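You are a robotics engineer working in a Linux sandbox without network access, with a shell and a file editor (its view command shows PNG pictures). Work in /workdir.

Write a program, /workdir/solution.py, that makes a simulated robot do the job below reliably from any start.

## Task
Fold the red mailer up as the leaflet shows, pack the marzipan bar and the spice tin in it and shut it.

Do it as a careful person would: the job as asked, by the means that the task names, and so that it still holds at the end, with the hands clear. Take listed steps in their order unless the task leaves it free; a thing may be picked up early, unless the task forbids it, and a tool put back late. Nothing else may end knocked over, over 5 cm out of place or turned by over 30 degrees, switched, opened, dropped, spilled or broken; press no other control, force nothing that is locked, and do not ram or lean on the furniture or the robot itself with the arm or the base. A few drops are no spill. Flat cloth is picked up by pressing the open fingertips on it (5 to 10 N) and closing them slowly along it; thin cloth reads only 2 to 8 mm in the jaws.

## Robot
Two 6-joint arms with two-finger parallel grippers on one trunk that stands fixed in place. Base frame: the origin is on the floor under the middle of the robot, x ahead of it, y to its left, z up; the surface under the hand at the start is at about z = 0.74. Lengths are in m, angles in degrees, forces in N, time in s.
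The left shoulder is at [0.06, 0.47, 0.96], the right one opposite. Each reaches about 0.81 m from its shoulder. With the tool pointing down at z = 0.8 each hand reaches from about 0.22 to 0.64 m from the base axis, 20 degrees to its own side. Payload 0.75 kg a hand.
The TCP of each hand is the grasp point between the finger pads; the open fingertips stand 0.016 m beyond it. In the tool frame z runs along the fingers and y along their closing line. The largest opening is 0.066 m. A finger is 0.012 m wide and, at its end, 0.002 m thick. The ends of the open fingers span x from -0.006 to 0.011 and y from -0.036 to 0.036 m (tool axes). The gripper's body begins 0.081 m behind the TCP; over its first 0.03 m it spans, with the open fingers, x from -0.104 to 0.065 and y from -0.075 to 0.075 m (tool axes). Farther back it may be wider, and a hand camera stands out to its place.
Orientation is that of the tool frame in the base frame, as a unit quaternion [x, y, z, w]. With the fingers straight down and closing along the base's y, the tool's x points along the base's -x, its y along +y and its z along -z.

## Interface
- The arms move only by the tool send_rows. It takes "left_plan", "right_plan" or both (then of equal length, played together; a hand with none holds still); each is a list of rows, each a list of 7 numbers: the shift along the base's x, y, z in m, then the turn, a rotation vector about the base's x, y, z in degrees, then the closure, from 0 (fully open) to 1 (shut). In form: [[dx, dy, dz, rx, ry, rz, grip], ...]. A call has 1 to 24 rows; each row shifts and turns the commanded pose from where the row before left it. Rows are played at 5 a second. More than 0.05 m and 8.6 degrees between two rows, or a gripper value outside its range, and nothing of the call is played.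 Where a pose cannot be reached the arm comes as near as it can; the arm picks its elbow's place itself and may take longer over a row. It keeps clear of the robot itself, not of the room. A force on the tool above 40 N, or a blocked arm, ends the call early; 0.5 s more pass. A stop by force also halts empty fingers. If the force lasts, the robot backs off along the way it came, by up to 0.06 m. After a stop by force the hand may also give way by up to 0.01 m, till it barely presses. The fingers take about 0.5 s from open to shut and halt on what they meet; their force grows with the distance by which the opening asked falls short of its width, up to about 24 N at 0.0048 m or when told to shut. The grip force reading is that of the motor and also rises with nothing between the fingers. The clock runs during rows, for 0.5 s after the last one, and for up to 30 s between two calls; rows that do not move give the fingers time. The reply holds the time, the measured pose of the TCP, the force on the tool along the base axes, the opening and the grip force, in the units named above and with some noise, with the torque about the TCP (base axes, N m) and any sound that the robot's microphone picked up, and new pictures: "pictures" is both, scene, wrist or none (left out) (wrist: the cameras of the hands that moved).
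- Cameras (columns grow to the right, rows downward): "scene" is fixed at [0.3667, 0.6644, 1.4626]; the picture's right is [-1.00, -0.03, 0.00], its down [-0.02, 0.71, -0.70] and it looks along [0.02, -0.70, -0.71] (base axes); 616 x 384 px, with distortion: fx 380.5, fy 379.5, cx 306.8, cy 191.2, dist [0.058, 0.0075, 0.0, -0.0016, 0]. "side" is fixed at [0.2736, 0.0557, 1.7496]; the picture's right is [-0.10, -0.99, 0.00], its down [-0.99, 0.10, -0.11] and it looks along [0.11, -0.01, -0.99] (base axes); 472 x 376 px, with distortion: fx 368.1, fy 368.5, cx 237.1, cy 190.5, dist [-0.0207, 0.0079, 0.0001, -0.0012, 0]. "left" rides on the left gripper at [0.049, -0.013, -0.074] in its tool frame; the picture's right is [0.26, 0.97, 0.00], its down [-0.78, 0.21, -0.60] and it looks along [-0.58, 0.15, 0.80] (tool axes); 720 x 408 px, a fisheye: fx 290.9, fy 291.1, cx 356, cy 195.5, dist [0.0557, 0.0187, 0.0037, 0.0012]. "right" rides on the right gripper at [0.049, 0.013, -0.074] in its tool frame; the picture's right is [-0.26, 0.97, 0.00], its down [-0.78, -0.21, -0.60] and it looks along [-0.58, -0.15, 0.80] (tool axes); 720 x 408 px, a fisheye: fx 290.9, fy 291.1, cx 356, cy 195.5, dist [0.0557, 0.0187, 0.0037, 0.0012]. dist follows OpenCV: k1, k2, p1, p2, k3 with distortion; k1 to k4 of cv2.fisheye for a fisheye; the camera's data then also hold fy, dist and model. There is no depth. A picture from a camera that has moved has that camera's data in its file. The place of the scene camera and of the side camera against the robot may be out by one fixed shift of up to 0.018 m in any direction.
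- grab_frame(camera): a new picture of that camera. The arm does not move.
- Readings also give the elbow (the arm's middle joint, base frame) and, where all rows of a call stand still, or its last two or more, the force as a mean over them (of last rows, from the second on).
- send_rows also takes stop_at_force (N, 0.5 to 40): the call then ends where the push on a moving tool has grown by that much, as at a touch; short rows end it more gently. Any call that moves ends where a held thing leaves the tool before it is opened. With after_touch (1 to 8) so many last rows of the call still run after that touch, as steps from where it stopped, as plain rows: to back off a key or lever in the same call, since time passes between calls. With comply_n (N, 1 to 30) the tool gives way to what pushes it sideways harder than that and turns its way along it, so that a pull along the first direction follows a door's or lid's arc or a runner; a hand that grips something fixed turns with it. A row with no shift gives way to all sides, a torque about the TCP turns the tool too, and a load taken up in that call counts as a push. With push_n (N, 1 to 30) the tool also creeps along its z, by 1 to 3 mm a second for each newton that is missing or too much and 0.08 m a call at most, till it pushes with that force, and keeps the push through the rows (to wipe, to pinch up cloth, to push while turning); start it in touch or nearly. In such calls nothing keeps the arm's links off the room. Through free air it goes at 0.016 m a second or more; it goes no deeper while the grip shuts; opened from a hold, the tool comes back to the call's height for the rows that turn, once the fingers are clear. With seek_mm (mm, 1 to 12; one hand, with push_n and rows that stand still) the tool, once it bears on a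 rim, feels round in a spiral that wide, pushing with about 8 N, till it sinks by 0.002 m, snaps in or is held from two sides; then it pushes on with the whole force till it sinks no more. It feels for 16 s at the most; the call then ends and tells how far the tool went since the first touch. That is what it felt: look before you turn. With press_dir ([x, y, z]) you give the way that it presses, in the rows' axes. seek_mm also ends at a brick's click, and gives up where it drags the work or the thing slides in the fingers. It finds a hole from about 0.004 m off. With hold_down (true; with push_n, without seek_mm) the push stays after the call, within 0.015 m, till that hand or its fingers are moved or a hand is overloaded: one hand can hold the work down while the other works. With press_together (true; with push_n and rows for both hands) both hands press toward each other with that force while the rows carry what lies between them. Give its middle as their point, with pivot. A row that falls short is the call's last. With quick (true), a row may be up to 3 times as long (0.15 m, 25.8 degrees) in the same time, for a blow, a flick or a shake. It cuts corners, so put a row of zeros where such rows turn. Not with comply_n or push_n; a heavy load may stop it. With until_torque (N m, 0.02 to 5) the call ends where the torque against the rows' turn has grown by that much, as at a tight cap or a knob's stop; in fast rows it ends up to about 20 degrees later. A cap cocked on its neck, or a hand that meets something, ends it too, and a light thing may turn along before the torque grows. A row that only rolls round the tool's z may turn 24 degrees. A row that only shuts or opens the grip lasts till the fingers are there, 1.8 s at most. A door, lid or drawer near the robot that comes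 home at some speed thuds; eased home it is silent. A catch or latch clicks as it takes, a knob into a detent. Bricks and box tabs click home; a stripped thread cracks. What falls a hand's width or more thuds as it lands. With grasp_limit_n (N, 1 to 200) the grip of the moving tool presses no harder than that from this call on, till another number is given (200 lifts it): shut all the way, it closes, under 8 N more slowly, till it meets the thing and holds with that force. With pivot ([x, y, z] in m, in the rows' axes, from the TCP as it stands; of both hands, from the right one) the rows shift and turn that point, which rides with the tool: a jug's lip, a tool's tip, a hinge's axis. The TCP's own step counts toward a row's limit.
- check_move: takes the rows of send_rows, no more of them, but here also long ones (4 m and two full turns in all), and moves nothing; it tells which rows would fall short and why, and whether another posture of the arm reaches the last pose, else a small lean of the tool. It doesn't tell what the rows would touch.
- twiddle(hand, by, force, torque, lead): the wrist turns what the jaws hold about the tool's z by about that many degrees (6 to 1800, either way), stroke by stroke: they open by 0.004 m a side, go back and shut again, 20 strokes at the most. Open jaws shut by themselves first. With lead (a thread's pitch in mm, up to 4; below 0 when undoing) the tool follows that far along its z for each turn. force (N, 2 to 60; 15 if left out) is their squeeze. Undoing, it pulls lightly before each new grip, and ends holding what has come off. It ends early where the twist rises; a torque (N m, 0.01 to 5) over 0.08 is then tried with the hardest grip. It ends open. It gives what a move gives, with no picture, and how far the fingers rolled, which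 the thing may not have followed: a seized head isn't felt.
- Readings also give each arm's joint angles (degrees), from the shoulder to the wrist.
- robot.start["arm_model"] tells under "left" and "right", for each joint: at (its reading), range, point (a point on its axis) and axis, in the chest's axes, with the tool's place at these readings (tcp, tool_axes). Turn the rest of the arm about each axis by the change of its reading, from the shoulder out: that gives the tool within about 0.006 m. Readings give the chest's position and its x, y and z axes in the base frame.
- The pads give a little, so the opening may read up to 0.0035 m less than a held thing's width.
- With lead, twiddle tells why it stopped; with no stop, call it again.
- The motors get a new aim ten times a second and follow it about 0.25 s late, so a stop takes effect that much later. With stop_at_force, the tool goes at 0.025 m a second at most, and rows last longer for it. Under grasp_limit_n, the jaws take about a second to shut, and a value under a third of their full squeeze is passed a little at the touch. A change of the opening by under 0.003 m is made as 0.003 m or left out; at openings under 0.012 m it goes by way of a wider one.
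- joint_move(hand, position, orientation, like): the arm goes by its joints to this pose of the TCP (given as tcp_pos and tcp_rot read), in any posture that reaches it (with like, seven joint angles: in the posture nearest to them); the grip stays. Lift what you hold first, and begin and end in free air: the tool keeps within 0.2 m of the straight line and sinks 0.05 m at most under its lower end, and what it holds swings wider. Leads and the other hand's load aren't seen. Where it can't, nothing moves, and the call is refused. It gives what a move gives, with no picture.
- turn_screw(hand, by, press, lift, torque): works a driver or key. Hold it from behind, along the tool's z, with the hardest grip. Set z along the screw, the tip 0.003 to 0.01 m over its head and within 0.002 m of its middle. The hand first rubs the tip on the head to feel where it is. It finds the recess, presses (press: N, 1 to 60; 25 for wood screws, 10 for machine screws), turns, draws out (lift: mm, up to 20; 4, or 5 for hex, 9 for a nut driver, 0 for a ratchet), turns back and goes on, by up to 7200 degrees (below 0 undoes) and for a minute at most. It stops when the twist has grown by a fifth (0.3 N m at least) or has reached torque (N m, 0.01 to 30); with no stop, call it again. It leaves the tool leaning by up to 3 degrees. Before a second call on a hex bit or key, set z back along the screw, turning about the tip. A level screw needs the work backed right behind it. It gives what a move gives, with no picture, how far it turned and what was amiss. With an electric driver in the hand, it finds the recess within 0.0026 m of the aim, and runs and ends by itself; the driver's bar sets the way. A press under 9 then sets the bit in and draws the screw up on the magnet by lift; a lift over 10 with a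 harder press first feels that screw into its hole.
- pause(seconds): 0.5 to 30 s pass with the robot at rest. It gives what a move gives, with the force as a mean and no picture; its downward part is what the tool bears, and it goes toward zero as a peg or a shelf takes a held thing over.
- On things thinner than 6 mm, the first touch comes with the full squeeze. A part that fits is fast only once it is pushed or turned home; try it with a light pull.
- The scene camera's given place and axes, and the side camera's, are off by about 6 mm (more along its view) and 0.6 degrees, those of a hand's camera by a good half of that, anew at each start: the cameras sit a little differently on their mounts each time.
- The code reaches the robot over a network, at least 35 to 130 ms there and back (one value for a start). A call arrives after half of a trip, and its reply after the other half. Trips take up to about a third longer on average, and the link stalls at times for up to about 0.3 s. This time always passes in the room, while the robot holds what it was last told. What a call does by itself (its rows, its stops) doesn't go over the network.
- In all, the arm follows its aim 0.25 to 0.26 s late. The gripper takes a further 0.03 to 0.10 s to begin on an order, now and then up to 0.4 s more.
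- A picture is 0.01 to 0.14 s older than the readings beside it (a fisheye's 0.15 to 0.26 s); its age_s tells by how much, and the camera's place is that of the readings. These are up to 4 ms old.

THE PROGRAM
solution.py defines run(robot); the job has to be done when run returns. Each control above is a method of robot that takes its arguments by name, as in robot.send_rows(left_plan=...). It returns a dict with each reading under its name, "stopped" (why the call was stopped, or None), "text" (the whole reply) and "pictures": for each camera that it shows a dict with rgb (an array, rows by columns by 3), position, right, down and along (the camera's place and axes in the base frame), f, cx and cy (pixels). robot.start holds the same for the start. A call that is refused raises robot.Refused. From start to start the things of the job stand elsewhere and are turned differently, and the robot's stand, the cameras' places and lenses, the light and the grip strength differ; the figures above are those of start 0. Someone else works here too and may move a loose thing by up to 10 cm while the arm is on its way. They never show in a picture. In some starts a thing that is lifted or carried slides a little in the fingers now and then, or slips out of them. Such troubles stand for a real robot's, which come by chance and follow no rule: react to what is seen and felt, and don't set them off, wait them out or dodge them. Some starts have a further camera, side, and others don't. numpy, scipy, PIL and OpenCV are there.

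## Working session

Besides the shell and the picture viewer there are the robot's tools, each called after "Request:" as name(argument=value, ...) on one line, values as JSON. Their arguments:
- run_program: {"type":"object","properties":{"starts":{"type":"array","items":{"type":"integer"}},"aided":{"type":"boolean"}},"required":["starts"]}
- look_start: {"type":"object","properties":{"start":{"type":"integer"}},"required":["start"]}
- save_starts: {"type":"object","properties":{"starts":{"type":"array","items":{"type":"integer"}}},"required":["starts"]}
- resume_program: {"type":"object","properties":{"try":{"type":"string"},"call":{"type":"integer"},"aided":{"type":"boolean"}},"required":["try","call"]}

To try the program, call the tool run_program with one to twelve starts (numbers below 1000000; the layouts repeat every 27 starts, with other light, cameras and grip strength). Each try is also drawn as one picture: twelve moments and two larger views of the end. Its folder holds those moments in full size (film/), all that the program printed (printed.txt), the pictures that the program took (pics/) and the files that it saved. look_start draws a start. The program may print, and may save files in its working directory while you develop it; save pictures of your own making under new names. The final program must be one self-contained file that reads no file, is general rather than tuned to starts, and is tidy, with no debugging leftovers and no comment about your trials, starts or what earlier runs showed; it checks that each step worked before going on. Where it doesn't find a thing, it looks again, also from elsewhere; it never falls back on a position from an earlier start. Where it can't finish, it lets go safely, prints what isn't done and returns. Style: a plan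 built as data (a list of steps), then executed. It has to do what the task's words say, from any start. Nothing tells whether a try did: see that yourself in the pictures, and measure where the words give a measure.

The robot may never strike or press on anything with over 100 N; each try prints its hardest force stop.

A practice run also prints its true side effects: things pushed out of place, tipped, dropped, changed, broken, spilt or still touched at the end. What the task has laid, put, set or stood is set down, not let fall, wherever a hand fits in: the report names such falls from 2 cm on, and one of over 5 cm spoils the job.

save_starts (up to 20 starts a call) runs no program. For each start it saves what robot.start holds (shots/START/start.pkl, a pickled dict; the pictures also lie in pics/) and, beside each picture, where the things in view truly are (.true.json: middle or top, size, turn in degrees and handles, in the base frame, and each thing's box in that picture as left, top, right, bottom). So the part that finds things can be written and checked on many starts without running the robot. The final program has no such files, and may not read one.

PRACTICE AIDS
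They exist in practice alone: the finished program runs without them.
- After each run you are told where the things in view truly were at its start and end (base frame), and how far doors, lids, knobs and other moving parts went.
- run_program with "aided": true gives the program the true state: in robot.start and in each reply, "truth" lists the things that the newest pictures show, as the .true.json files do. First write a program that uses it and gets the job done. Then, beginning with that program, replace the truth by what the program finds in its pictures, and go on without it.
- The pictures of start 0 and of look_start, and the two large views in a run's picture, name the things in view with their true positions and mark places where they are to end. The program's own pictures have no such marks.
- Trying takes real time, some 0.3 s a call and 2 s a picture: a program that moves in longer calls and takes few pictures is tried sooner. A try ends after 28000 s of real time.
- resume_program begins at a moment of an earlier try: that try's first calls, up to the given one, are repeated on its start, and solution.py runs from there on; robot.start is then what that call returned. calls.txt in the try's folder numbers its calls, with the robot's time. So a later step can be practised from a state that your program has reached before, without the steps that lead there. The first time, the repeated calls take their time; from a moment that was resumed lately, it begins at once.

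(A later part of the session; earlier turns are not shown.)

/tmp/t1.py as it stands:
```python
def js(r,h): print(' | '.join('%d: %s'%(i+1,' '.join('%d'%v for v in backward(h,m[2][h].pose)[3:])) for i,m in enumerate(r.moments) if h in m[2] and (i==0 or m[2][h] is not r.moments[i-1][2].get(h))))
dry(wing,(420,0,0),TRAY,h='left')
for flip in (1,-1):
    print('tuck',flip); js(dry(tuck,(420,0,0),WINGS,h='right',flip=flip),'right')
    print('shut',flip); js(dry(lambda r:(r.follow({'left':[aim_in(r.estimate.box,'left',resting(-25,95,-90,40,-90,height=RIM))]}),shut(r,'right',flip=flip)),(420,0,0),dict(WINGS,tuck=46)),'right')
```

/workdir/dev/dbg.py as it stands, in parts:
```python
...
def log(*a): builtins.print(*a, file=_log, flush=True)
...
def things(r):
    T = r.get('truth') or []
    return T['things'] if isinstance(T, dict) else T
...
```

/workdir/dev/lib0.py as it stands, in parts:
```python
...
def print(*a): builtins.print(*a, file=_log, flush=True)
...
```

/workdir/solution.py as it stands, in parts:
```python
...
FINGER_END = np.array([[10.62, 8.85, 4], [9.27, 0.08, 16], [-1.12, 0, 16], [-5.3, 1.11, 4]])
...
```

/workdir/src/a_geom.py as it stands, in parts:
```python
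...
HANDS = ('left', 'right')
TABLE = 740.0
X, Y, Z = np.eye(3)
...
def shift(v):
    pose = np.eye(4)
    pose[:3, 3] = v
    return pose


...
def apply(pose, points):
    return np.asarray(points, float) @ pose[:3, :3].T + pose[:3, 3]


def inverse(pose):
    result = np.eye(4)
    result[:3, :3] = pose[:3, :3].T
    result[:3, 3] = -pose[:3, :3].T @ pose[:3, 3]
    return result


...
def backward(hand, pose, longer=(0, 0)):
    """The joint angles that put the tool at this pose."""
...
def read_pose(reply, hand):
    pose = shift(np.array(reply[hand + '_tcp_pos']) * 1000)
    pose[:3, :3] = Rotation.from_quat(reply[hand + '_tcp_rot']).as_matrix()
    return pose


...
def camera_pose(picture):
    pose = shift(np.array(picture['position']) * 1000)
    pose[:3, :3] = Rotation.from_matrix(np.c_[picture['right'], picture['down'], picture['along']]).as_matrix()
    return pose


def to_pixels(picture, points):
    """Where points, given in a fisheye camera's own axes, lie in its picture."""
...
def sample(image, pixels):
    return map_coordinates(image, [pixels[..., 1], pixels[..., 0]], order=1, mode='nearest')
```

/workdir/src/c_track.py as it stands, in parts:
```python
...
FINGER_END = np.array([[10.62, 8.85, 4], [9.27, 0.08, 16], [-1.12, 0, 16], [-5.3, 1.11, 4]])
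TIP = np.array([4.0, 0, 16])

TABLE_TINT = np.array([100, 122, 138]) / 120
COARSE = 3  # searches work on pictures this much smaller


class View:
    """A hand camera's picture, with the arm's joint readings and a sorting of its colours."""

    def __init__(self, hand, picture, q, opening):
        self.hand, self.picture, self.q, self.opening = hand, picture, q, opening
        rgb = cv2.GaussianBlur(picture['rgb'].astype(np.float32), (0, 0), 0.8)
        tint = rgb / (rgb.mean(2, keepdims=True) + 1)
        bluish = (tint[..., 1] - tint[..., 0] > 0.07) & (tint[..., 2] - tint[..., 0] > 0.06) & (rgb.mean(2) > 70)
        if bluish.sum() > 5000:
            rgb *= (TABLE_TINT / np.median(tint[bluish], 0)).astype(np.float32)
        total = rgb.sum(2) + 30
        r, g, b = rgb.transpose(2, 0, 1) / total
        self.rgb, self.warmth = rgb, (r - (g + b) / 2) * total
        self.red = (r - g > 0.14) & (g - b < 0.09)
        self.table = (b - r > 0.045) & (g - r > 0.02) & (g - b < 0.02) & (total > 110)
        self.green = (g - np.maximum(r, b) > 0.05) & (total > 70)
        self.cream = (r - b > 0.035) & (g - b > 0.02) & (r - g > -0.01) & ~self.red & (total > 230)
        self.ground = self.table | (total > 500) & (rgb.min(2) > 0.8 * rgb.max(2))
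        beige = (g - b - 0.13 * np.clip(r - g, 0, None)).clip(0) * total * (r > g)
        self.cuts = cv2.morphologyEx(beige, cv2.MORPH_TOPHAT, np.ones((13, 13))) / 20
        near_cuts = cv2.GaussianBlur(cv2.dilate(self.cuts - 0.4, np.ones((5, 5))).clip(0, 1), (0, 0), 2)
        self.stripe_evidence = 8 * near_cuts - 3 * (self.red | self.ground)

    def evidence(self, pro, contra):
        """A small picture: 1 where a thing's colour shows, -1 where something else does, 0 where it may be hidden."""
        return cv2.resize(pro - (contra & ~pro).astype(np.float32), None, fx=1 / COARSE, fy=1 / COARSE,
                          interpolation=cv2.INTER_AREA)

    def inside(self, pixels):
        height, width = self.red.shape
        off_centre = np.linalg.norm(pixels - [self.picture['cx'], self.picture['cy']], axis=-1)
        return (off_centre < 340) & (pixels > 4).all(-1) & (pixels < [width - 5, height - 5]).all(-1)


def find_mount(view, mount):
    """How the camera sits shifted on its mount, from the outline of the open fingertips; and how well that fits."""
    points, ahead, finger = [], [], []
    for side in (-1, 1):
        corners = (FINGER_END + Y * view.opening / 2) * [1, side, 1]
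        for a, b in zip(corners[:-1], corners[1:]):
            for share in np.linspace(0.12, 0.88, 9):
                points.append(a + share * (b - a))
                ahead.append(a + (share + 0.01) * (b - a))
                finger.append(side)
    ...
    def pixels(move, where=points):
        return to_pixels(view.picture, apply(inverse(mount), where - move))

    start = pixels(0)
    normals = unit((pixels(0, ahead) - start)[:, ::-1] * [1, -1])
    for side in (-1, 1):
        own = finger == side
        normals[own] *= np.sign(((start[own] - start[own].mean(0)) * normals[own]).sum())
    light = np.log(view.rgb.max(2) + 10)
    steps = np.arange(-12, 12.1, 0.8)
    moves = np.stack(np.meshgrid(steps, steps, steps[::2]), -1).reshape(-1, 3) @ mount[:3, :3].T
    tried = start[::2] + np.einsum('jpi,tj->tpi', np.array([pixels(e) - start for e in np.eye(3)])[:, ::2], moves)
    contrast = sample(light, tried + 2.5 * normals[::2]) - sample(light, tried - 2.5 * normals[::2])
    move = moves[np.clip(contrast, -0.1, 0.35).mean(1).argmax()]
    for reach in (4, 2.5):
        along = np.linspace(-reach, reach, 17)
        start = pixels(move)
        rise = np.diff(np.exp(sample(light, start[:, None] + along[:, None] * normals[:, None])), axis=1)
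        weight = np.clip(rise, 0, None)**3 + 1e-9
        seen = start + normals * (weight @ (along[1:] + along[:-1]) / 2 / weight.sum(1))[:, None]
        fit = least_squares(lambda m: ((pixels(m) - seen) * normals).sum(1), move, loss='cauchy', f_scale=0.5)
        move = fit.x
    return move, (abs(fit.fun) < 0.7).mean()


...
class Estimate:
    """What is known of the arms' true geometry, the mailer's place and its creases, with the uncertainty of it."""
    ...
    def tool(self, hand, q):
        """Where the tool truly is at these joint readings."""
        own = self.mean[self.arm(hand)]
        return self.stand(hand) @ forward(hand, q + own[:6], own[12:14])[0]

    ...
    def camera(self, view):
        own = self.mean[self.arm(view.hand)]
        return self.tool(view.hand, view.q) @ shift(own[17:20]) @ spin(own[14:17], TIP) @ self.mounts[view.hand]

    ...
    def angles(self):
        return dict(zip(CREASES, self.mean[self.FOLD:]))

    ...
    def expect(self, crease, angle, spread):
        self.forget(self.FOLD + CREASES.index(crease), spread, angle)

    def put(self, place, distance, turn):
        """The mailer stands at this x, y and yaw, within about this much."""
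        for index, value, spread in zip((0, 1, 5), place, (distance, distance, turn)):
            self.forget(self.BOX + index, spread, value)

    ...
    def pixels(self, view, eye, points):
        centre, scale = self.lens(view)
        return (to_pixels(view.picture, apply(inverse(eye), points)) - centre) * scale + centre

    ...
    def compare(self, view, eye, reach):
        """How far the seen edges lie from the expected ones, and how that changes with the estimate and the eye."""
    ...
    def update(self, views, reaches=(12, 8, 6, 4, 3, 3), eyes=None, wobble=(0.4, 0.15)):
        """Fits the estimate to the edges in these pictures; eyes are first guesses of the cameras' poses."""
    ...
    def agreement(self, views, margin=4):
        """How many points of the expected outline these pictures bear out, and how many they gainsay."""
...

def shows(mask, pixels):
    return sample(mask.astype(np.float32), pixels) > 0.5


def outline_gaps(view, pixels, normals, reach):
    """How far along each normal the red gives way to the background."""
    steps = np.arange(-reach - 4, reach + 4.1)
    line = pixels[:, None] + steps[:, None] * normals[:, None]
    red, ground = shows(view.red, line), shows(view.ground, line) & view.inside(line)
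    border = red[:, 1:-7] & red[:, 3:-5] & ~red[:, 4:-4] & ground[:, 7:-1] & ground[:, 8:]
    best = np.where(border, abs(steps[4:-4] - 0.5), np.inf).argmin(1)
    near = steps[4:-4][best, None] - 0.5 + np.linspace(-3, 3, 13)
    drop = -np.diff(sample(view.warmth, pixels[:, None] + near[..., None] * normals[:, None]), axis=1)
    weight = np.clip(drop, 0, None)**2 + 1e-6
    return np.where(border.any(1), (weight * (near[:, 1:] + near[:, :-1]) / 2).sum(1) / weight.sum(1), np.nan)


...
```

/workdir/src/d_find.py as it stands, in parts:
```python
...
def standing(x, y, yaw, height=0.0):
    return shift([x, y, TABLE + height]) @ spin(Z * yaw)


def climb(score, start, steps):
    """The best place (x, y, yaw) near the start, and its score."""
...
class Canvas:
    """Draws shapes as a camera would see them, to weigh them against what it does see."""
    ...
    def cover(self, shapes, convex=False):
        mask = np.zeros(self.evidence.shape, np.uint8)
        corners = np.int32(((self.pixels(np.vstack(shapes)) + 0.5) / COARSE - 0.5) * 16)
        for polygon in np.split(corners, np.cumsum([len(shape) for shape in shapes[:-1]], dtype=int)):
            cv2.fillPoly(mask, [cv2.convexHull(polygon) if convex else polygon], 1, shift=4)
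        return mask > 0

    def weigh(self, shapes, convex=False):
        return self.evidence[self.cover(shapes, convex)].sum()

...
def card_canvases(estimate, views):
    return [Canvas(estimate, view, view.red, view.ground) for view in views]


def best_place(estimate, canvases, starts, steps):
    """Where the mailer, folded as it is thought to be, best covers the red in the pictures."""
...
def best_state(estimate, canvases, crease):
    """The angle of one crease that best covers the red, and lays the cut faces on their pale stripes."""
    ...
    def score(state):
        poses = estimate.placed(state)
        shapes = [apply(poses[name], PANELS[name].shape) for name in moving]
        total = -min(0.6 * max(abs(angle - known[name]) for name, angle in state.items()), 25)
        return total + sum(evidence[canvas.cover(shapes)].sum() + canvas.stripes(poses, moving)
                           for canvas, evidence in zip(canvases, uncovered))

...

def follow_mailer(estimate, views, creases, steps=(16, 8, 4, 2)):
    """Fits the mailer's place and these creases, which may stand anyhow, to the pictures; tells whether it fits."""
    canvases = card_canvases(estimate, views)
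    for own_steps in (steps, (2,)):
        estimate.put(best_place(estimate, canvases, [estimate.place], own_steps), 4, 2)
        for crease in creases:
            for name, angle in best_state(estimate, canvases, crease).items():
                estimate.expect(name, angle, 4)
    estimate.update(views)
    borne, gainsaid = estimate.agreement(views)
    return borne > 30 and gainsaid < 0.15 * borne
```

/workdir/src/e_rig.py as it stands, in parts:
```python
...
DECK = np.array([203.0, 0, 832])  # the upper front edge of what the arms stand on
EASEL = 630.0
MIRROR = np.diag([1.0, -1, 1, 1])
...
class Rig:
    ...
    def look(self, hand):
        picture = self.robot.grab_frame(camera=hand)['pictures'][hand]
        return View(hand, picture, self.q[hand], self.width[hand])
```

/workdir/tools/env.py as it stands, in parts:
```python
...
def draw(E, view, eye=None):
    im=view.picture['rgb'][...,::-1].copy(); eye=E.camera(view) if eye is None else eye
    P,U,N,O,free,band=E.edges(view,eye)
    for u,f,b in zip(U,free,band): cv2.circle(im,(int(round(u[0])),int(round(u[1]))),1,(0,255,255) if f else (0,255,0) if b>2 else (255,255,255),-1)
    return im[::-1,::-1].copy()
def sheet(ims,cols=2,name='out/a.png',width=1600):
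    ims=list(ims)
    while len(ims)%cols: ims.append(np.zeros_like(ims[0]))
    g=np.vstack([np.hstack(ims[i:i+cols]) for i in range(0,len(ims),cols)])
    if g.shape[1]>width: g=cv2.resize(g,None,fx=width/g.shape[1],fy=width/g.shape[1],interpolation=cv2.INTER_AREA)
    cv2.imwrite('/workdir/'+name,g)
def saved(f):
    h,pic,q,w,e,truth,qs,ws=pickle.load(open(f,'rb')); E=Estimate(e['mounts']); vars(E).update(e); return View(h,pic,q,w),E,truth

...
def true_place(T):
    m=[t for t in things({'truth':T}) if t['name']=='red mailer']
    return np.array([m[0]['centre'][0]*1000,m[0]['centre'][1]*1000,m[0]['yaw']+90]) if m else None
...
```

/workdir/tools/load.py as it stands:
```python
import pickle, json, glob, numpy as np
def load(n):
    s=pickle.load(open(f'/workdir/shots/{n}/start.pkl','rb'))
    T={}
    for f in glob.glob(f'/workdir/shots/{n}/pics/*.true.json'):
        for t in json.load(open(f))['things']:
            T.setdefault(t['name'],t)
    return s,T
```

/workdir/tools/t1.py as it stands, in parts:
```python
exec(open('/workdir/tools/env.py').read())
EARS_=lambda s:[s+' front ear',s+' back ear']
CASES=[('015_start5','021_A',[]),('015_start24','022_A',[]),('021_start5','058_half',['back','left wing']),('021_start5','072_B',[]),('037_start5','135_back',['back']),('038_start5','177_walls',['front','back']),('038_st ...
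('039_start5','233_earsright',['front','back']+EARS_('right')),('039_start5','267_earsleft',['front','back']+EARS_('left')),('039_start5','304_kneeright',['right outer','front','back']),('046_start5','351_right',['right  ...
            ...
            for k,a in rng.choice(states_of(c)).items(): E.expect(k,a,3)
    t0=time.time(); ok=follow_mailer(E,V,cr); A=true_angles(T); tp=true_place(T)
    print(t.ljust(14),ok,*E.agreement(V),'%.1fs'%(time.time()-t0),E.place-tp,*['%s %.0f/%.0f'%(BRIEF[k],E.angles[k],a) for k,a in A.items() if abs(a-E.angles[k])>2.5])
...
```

```bash
cd /workdir && python3 - <<'EOF'
p='src/d_find.py'; s=open(p).read()
s=s[:s.index("def follow_mailer")]
s=s.replace("total = -min(0.6 * max(abs(angle - known[name]) for name, angle in state.items()), 25)","total = -min(1.5 * max(abs(angle - known[name]) for name, angle in state.items()), 50)")
s+='''def fits(estimate, views):
    borne, gainsaid = estimate.agreement(views)
    return borne > 15 * len(views) and gainsaid < 0.15 * borne


def fitted(estimate, views, creases, starts):
    """A new estimate, with the mailer sought from these places on and these creases at any angle."""
    prior, canvases = deepcopy(estimate), card_canvases(estimate, views)
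    prior.put(best_place(prior, canvases, starts, (16, 8, 4, 2)), 4, 2)
    result = deepcopy(prior)
    for attempt in range(3):
        changed = attempt == 0
        for crease in creases:
            state = best_state(result, canvases, crease)
            if attempt == 0 or any(abs(angle - result.angles[name]) > 5 for name, angle in state.items()):
                changed = True
                for name, angle in state.items():
                    prior.expect(name, angle, 5)
                    result.expect(name, angle, 5)
        if not changed:
            break
        prior.put(best_place(result, canvases, [result.place], (3,)), 4, 2)
        result = deepcopy(prior)
        result.update(views)
        canvases = card_canvases(result, views)
    return result


def places_around(place):
    return [place + way for way in ([0, 0, 0], [0, 0, 35], [0, 0, -35], [70, 0, 0], [-70, 0, 0], [0, 70, 0], [0, -70, 0])]


def calibrated(estimate, views):
    """A new estimate, with the arms' geometry fitted to these pictures of the flat blank."""
    result = deepcopy(estimate)
    for hand in HANDS:
        mount = result.mounts[hand]
        moves = [find_mount(view, mount) for view in views if view.hand == hand]
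        result.mounts[hand] = shift(np.median(moves, 0)) @ mount
    canvases = card_canvases(result, views)
    place = best_place(result, canvases, places_around(result.place), (24, 12, 6))
    result.put(place, 15, 5)
    eyes = [result.box @ inverse(standing(*best_place(result, [canvas], [place], (8, 4, 2)))) @ canvas.eye
            for canvas in canvases]
    result.update(views, (25, 20, 16, 12, 8, 5, 4, 3, 3), eyes)
    return result
'''
open(p,'w').write(s)
p='src/a_geom.py'; s=open(p).read()
s="from copy import deepcopy\n\n"+s
open(p,'w').write(s)
p='src/c_track.py'; s=open(p).read()
s=s.replace("    return move, (abs(fit.fun) < 0.7).mean()\n","    return move\n").replace("from the outline of the open fingertips; and how well that fits.","from the outline of the open fingertips.")
s=s.replace("""        fit = least_squares(lambda m: ((pixels(m) - seen) * normals).sum(1), move, loss='cauchy', f_scale=0.5)
        move = fit.x
""","""        move = least_squares(lambda m: ((pixels(m) - seen) * normals).sum(1), move, loss='cauchy', f_scale=0.5).x
""")
open(p,'w').write(s)
p='tools/t1.py'; s=open(p).read()
s=s.replace("ok=follow_mailer(E,V,cr)","E=fitted(E,V,cr,[E.place] if jump<20 else places_around(E.place)); ok=fits(E,V)")
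open(p,'w').write(s)
EOF
cat > tools/t2.py <<'EOF'
exec(open('/workdir/tools/env.py').read())
for r,n in (('015_start5',5),('013_start6',6),('016_start20',20),('016_start24',24),('014_start20',20)):
    V=[]
    for i in range(8): v,E0,T=saved(f'/workdir/runs/{r}/view_012_cal{i}.pkl'); V.append(v)
    s,TT=load(n); E=Estimate({h: inverse(read_pose(s,h))@camera_pose(s['pictures'][h]) for h in HANDS}); E.put([330,0,0],15,5)
    t0=time.time(); E=calibrated(E,V); m=TT['red mailer']
    print(r,[E.agreement([v]) for v in V],'%.1fs'%(time.time()-t0),E.place-[m['centre'][0]*1000,m['centre'][1]*1000,m['yaw']+90],'old',E0.place-E.place)
    print('   tips', *[np.round(apply(inverse(E.box)@E.tool(v.hand,v.q),TIP)-apply(inverse(E0.box)@E0.tool(v.hand,v.q),TIP),1) for v in V[2:6]], 'gap', [round(float(np.median(abs(E.compare(v,E.camera(v),4)[0]))),2) for v in V], E.mean[[21,43]])
sheet([draw(E,v) for v in V],4)
EOF
python3 tools/t1.py 0 5 | cut -c1-120 | grep -v '^0\|^188\|^475' & (python3 tools/t2.py; python3 tools/t1.py 1 50 r | grep 'False\|knee')> /tmp/o2.txt; wait; echo; cut -c1-220 /tmp/o2.txt | sed 's/np.int64//g'
```

```text
135_back       True 163 8 0.5s [-0.7 -1.6 -0.1] Rbe -0/-13 Lbe -0/-13
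177_walls      True 162 0 0.7s [-1.3 -2.6 -0.6]
233_earsright  True 235 5 0.8s [-1.5 -0.6 -0.2] Rfe 104/98 Rbe 101/96
267_earsleft   True 238 6 0.7s [-0.8 -1.0 -0.3] Lfe 105/102 Lbe 100/97
304_kneeright  True 217 7 1.0s [-0.8 -1.4 0.4] Ri 12/1 Rfe 93/79 Rt 60/64
351_right      True 289 2 1.4s [-1.1 -0.4 -0.1] Rfe 79/90 Lfe 103/100
390_kneeleft   True 286 1 1.2s [-1.0 0.1 -0.1] Li 10/1 Lfe 94/82 Lt 58/63
429_left       True 281 1 1.0s [-0.8 -0.6 0.2] Lfe 83/90 Rbe 96/90 Lbe 97/90
498_wingleft   True 318 0 0.6s [-1.1 -1.5 -0.2] Lt 81/95 Li 98/86
521_wingright  True 342 0 0.6s [-1.1 -0.8 -0.0] Rt 81/95 Ri 98/85
570_shut       True 415 0 1.0s [-0.7 -0.8 -0.6]
428_seated     True 318 2 1.8s [-1.0 0.5 -0.3] Li 14/60 Lt 96/55
282_right      True 148 0 1.1s [-1.0 -1.4 -0.4] Ri 11/2 Rt 60/69 Rfe 92/88
200_earsright  True 162 5 0.7s [-1.0 -2.5 -0.7] Rfe -21/0
153_walls      True 173 4 0.6s [-0.4 -1.9 -0.5]

015_start5 [((180), (1)), ((208), (3)), ((210), (11)), ((255), (3)), ((202), (1)), ((188), (7)), ((115), (25
   tips [0.0 0.0 0.7] [0.1 0.1 0.5] [0.1 0.1 0.8] [0.1 -0.1 0.3] gap [0.33, 0.24, 0.24, 0.26, 0.62, 0.4, 0.34, 0.38] [0.3 0.2]
013_start6 [((211), (3)), ((196), (2)), ((245), (13)), ((241), (30)), ((195), (16)), ((211), (1)), ((127), (
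   tips [-0.3 0.1 0.6] [-0.1 0.2 0.6] [-0.3 0.0 0.6] [-0.1 0.0 0.5] gap [0.58, 0.21, 0.37, 0.2, 1.08, 0.32, 0.4, 0.2] [0.3 0.2]
016_start20 [((207), (2)), ((198), (2)), ((257), (3)), ((206), (33)), ((205), (23)), ((213), (4)), ((123), (
   tips [-0.1 -0.2 0.6] [-0.2 0.2 0.5] [-0.1 0.0 0.5] [-0.2 0.1 0.5] gap [0.26, 0.25, 0.33, 0.16, 0.54, 0.45, 0.25, 0.35] [0.2 0.2]
016_start24 [((171), (1)), ((191), (2)), ((229), (10)), ((208), (7)), ((204), (4)), ((169), (3)), ((130), (4
   tips [0.1 0.2 0.4] [0.0 0.0 0.4] [0.1 0.2 0.6] [0.1 -0.2 0.4] gap [0.53, 0.17, 0.36, 0.29, 0.78, 0.29, 0.28, 0.23] [0.4 0.7]
014_start20 [((208), (2)), ((200), (1)), ((262), (4)), ((204), (32)), ((212), (22)), ((217), (4)), ((122), (
   tips [-0.0 -0.2 0.6] [-0.0 0.3 0.6] [-0.0 -0.0 0.5] [-0.1 0.1 0.5] gap [0.25, 0.29, 0.32, 0.16, 0.46, 0.36, 0.17, 0.21] [0.1 0.1]
304_kneeright  True 222 9 1.9s [-1.2 -2.2 0.4] Ri 12/1 Rfe 92/79 Rt 36/64 Ro 29/15
351_right      False 175 69 2.5s [8.1 2.1 2.5] Rt 119/81 Rfe 79/90 Ri 13/98
390_kneeleft   True 285 1 1.5s [-0.8 0.2 -0.1] Li 10/1 Lfe 95/82 Lt 58/63
429_left       False 86 168 1.6s [10.8 -5.6 -7.9] Lt 72/81 Lfe 82/90 Lo 68/90 Li 12/98 Rbe 96/90 Lbe 97/90
498_wingleft   False 100 184 1.2s [43.3 1.0 35.0] Lw 11/94 Lt 81/95 Li 98/86 lid 97/-1
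521_wingright  False 42 270 1.1s [35.1 11.6 26.9] Rw 116/94 Rt 81/95 Ri 98/85
282_right      False 9 142 1.6s [-80.2 9.7 -31.6] Ri 12/2 Rt 60/69 Rfe 92/88 Ro 96/0
```

View /workdir/out/a.png

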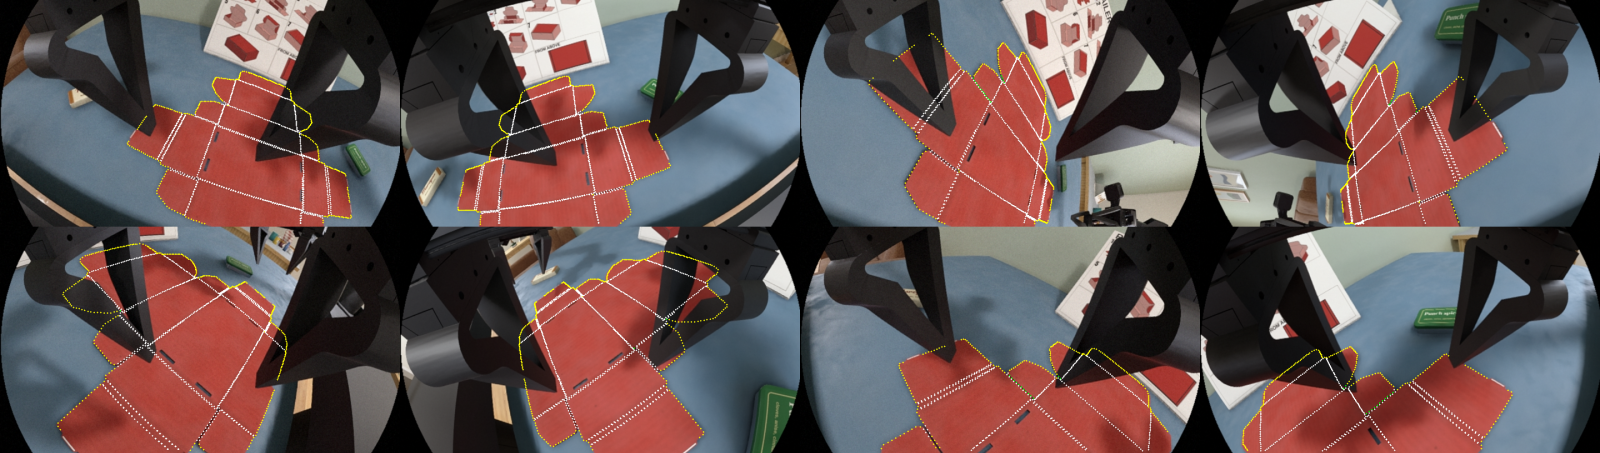

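```bash
cd /workdir && python3 - <<'EOF'
p='src/c_track.py'; s=open(p).read()
s=s.replace('''    def __init__(self, hand, picture, q, opening):
        self.hand, self.picture, self.q, self.opening = hand, picture, q, opening
''','''    def __init__(self, hand, picture, q, opening, mount):
        self.hand, self.picture, self.q, self.opening = hand, picture, q, opening
        self.clear = clear_part(picture, opening, mount)
''')
s=s.replace('''        total = rgb.sum(2) + 30
        r, g, b = rgb.transpose(2, 0, 1) / total
        self.rgb, self.warmth = rgb, (r - (g + b) / 2) * total
''','''        self.light, self.warmth = np.log(rgb.max(2) + 10), rgb @ [1, -0.5, -0.5]
        rgb *= self.clear[..., None]
        total = rgb.sum(2) + 30
        r, g, b = rgb.transpose(2, 0, 1) / total
''')
old=s[s.index("    def inside("):s.index("def find_mount")]
s=s.replace(old,'''    def inside(self, pixels):
        return shows(self.clear, pixels)


''')
s=s.replace("    light = np.log(view.rgb.max(2) + 10)\n","").replace("sample(light,","sample(view.light,")
s=s.replace('''class View:''','''def clear_part(picture, opening, mount):
    """Which pixels lie in the lens's circle and clear of the hand's own fingers."""
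    height, width = picture['rgb'].shape[:2]
    clear = np.zeros((height, width), np.uint8)
    cv2.circle(clear, (int(picture['cx']), int(picture['cy'])), 340, 1, -1)
    cv2.rectangle(clear, (0, 0), (width - 1, height - 1), 0, 5)
    for side in (-1, 1):
        cuts = [np.array([[x, side * (opening / 2 + y), z] for x in across for y in (inner, outer)])
                for z, across, inner, outer in FINGER]
        for a, b in zip(cuts[:-1], cuts[1:]):
            for part in np.arange(0, 1, 0.125):
                corners = np.vstack([a + (b - a) * share for share in (part, part + 0.125)])
                pixels = np.int32(to_pixels(picture, apply(inverse(mount), corners)))
                cv2.fillConvexPoly(clear, cv2.convexHull(pixels), 0)
    return cv2.erode(clear, np.ones((5, 5))) > 0


def shows(mask, pixels):
    return sample(mask.astype(np.float32), pixels) > 0.5


class View:''')
old=s[s.rindex("def shows(mask"):s.index("def outline_gaps")]
s=s[:s.rindex("def shows(mask")]+s[s.index("def outline_gaps"):]
s=s.replace("shows(view.ground, line) & view.inside(line)","shows(view.ground, line)")
s=s.replace("TIP = np.array([4.0, 0, 16])\n","""FINGER = ((16, (-1, 9.3), 0, 2), (4, (-5.3, 11), 0.5, 9), (-55, (-30, 25), 3, 29), (-75, (-30, 25), 3, 30))  # z, x, y
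TIP = np.array([4.0, 0, 16])
""")
open(p,'w').write(s)
p='tools/env.py'; s=open(p).read()
s=s.replace("return View(h,pic,q,w),E,truth","return View(h,pic,q,w,E.mounts[h]),E,truth")
open(p,'w').write(s)
p='src/e_rig.py'; s=open(p).read()
s=s.replace("return View(hand, picture, self.q[hand], self.width[hand])","return View(hand, picture, self.q[hand], self.width[hand], self.estimate.mounts[hand])")
open(p,'w').write(s)
EOF
cat >> src/d_find.py <<'EOF'


class Item:
    """A thing to be packed: a flat block of one colour."""

    def __init__(self, name, hand, size, colour, squeeze):
        self.name, self.hand, self.size, self.colour, self.squeeze = name, hand, np.array(size), colour, squeeze
        self.place = None
        length, width, height = self.size / 2
        self.corners = np.array([(a * x, b * y, z) for x, y in ((length, width - 5), (length - 5, width), (0, width))
                                 for a in (-1, 1) for b in (-1, 1) for z in (0, 2 * height)])


TIN = Item('spice tin', 'right', (86, 53, 18), 'green', 12)
BAR = Item('marzipan bar', 'left', (110, 45, 18), 'cream', 5)


def find_item(estimate, views, item, height=0.0):
    """The x, y and yaw of an item that lies flat at this height, or None."""
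    canvases = [Canvas(estimate, view, getattr(view, item.colour), view.table | view.red) for view in views]
    cells = np.stack(np.meshgrid(np.arange(215, EASEL - 10, 5), np.arange(-540, 541, 5)), -1)
    tops = np.concatenate([cells, np.full((*cells.shape[:2], 1), TABLE + height + item.size[2])], -1)
    seen = sum(sample(canvas.evidence.clip(0), canvas.pixels(tops) / COARSE) for canvas in canvases)
    likely = cv2.GaussianBlur(seen, (0, 0), 4)
    start = cells[np.unravel_index(likely.argmax(), likely.shape)]

    def score(place):
        return sum(canvas.weigh([apply(standing(*place, height), item.corners)], True) for canvas in canvases)

    place = max((climb(score, [*start, yaw], (12, 6, 3)) for yaw in range(0, 180, 30)), key=lambda found: found[1])[0]
    place = climb(score, place, (3, 1.5, 0.7))[0]
    covered = np.concatenate([canvas.evidence[canvas.cover([apply(standing(*place, height), item.corners)], True)]
                              for canvas in canvases])
    own, foreign = covered.clip(0).sum(), -covered.clip(None, 0).sum()
    return place if own > max(40, 0.4 * len(covered)) and foreign < 0.25 * own else None
EOF
cat > tools/t3.py <<'EOF'
exec(open('/workdir/tools/env.py').read())
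ims=[]
def show(E,V,T,items,tag,H={}):
    out=[]; pics=[v.picture['rgb'][...,::-1].copy() for v in V]
    for v,im in zip(V,pics): im[~v.clear]=im[~v.clear]//2+np.uint8([60,0,60]); 
    for it in items:
        t0=time.time(); h=H.get(it.name,0); p=find_item(E,V,it,h); t=T.get(it.name)
        if p is not None:
            for v,im in zip(V,pics): cv2.polylines(im,[cv2.convexHull(np.int32(E.pixels(v,E.camera(v),apply(standing(*p,h),it.corners))))],True,(0,255,255))
        if p is not None and t: d=p-[t['centre'][0]*1000,t['centre'][1]*1000,t['yaw']]; d[2]=(d[2]+90)%180-90; out.append(str(d))
        else: out.append(str(p))
    print(tag,*out,'%.1fs'%(time.time()-t0)); return [im[::-1,::-1] for im in pics]
for n in range(0,27,2):
    s,T=load(n); E=Estimate({h: inverse(read_pose(s,h))@camera_pose(s['pictures'][h]) for h in HANDS})
    V=[View(h,s['pictures'][h],backward(h,read_pose(s,h)),66,E.mounts[h]) for h in HANDS]
    show(E,V[1:],T,[TIN],n); im=show(E,V[:1],T,[BAR],'   ')
    if n in (12,18): ims+=im
for r,ts,H in (('046_start5',['437_item'],{}),('046_start5',['458_item'],{}),('046_start5',['475_packedl','475_packedr'],{'spice tin':2.8,'marzipan bar':20.8}),('015_start5',['012_cal0','012_cal1'],{}),('016_start24',['012_cal0','012_cal1'],{}),('046_start5',['446_held'],{}),('046_start5',['467_held'],{'spice tin':2.8})):
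    V=[]
    for t in ts: v,E,T=saved(f'/workdir/runs/{r}/view_{t}.pkl'); V.append(v)
    if 'cal' in t: T=load(int(r.split('start')[1]))[1]
    else: T={t['name']:t for t in things({'truth':T})}
    ims+=show(E,V,T,[TIN,BAR],ts[0],H)
sheet(ims,3)
EOF
sed -i 's/^EASEL = 630.0$//' src/e_rig.py; sed -i 's/^TABLE = 740.0$/TABLE = 740.0\nEASEL = 630.0  # nothing of the leaflet'"'"'s easel stands nearer than this/' src/a_geom.py; python3 tools/t3.py | paste - - | cut -c1-150
```

```text
0 [-7.0 8.8 -0.8] 0.1s	    [-24.0 -4.0 -0.2] 0.1s
2 [-1.0 -28.0 0.5] 0.1s	    [18.0 9.0 -1.0] 0.1s
4 [11.0 5.0 -1.5] 0.1s	    [11.3 -21.3 0.7] 0.1s
6 None 0.1s	    [1.3 11.0 0.3] 0.1s
8 [18.3 11.0 -1.8] 0.1s	    [18.0 24.0 -2.2] 0.1s
10 None 0.0s	    [-0.5 -4.0 1.2] 0.1s
12 [3.0 0.0 4.0] 0.1s	    [-9.0 5.0 1.2] 0.1s
14 [-23.9 -4.9 -1.6] 0.1s	    [8.0 7.0 5.2] 0.1s
16 [10.0 -22.5 4.9] 0.1s	    [-32.3 -31.0 -4.6] 0.1s
18 [32.5 -14.0 5.2] 0.1s	    [0.3 17.3 -4.5] 0.1s
20 [9.0 -21.0 0.0] 0.1s	    [2.0 -0.7 4.7] 0.1s
22 [-6.0 -5.7 1.5] 0.1s	    [0.0 2.0 4.0] 0.1s
24 [26.5 -0.5 -2.2] 0.1s	    [-25.0 -38.0 1.5] 0.1s
26 [27.0 11.0 -2.0] 0.1s	    [31.7 20.7 -5.5] 0.1s
437_item [-2.5 1.5 0.2] None 0.1s	458_item None [-0.7 47.3 1.2] 0.1s
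475_packedl None [0.0 -2.5 -2.2] 0.3s	012_cal0 None None 0.2s
012_cal0 None None 0.2s	446_held [1.0 -1.0 0.2] None 0.1s
467_held None [7.8 17.5 -35.7] 0.1s	
```

View /workdir/out/a.png

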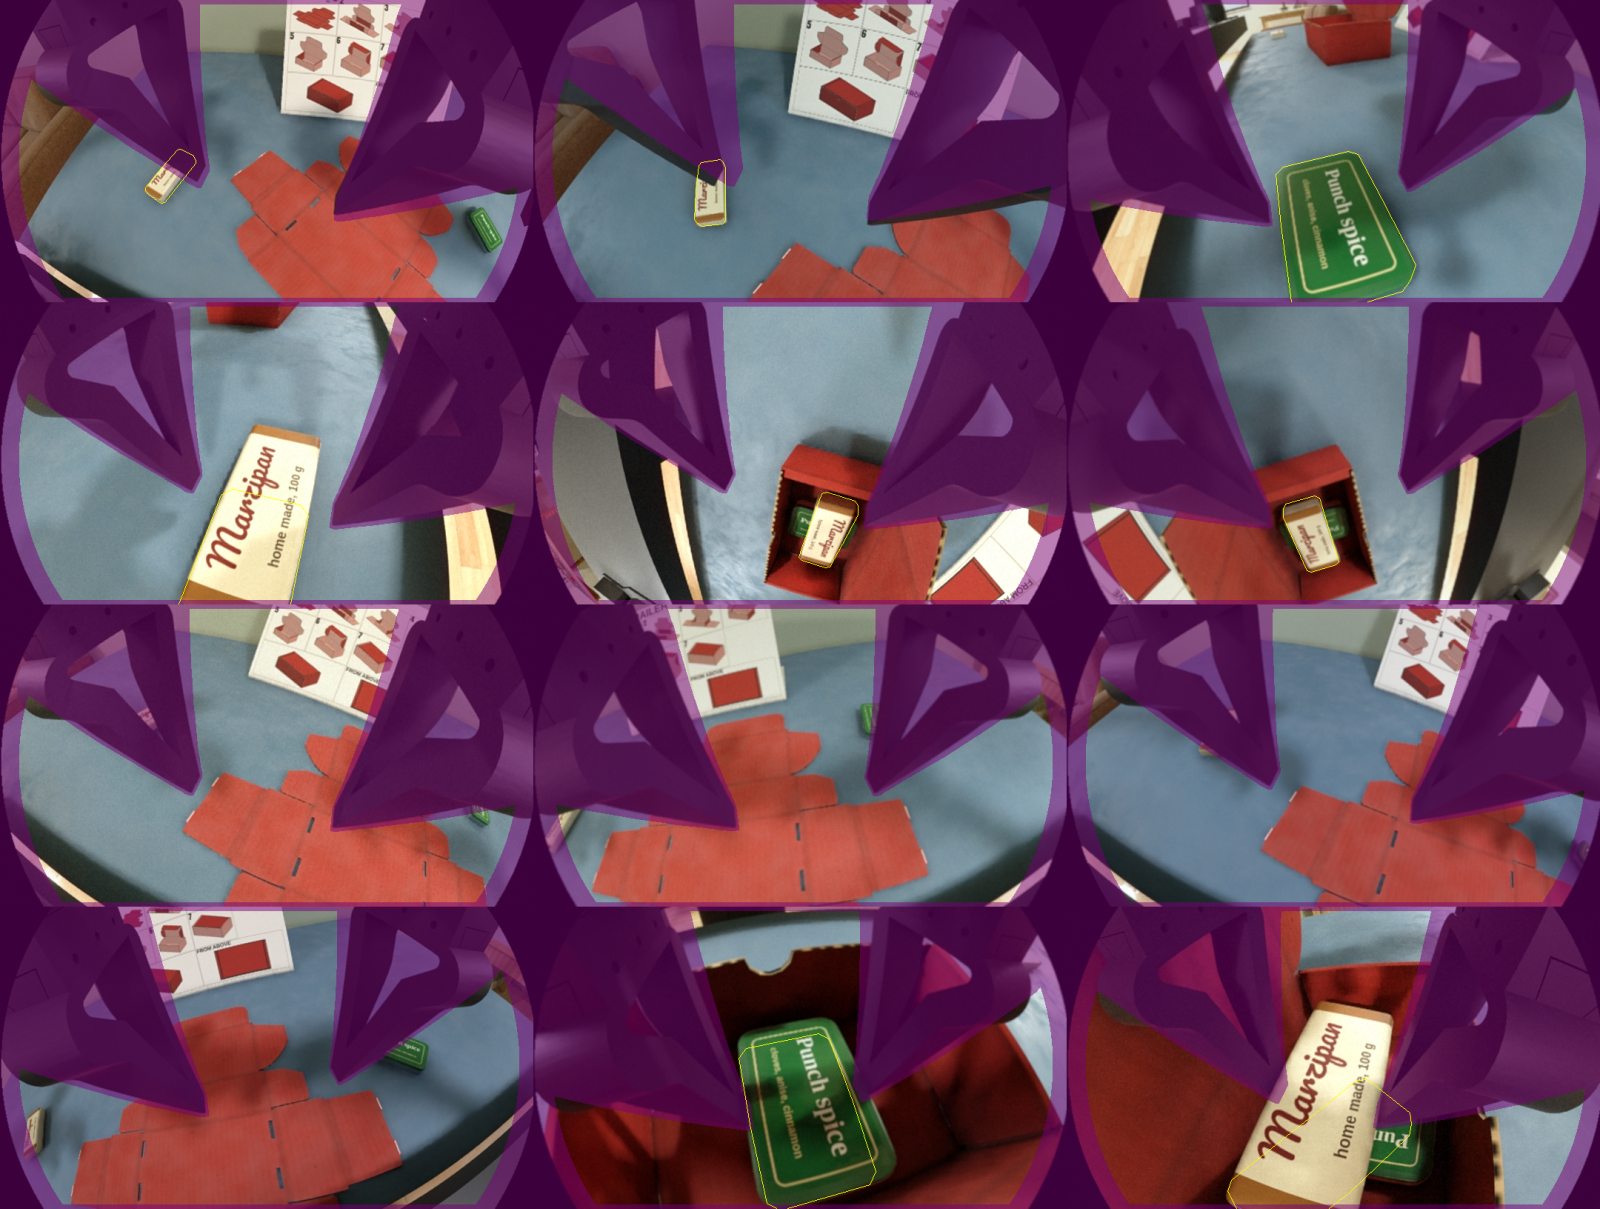

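```bash
cd /workdir && cat > tools/t4.py <<'EOF'
exec(open('/workdir/tools/env.py').read())
R=[]
for n in range(27):
    s,T=load(n)
    for h in HANDS:
        M=inverse(read_pose(s,h))@camera_pose(s['pictures'][h]); v=View(h,s['pictures'][h],None,66,M); m=find_mount(v,M); M2=shift(m)@M
        im=v.picture['rgb'][...,::-1].copy(); im=(255*(im/255.)**0.6).astype(np.uint8); im=cv2.resize(im,None,fx=2,fy=2)
        for sd in (-1,1): cv2.polylines(im,[np.int32((to_pixels(v.picture,apply(inverse(M2),(FINGER_END+Y*33)*[1,sd,1]))+.25)*2*16)],False,(0,255,255),1,cv2.LINE_AA,4)
        c=np.int32(to_pixels(v.picture,apply(inverse(M2),[4,0,12]))*2); im=im[max(0,c[1]-110):,c[0]-260:][:220,:520].copy(); cv2.putText(im,'%d%s %s'%(n,h[0],np.round(m,1)),(100,20),0,0.6,(255,255,255),2)
        R.append((np.linalg.norm(m),m@M[:3,:3],im))
print(np.std([r[1] for r in R],0), np.sort([r[0] for r in R]).round(0))
R.sort(key=lambda r:-r[0]); sheet([r[2] for r in R[:9]],3)
EOF
python3 tools/t4.py
```

```text
[2.4 2.1 4.2] [1.0 2.0 2.0 2.0 2.0 2.0 2.0 2.0 2.0 2.0 3.0 3.0 3.0 3.0 3.0 3.0 3.0 4.0 4.0 4.0 4.0 4.0 4.0 4.0 5.0 5.0 5.0 5.0 5.0 5.0 5.0 5.0 5.0 5.0 5.0 5.0 5.0 5.0 6.0 6.0 6.0 6.0 7.0 7.0 7.0 7.0 7.0 7.0 8.0
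 8.0 8.0 10.0 10.0 14.0]
```

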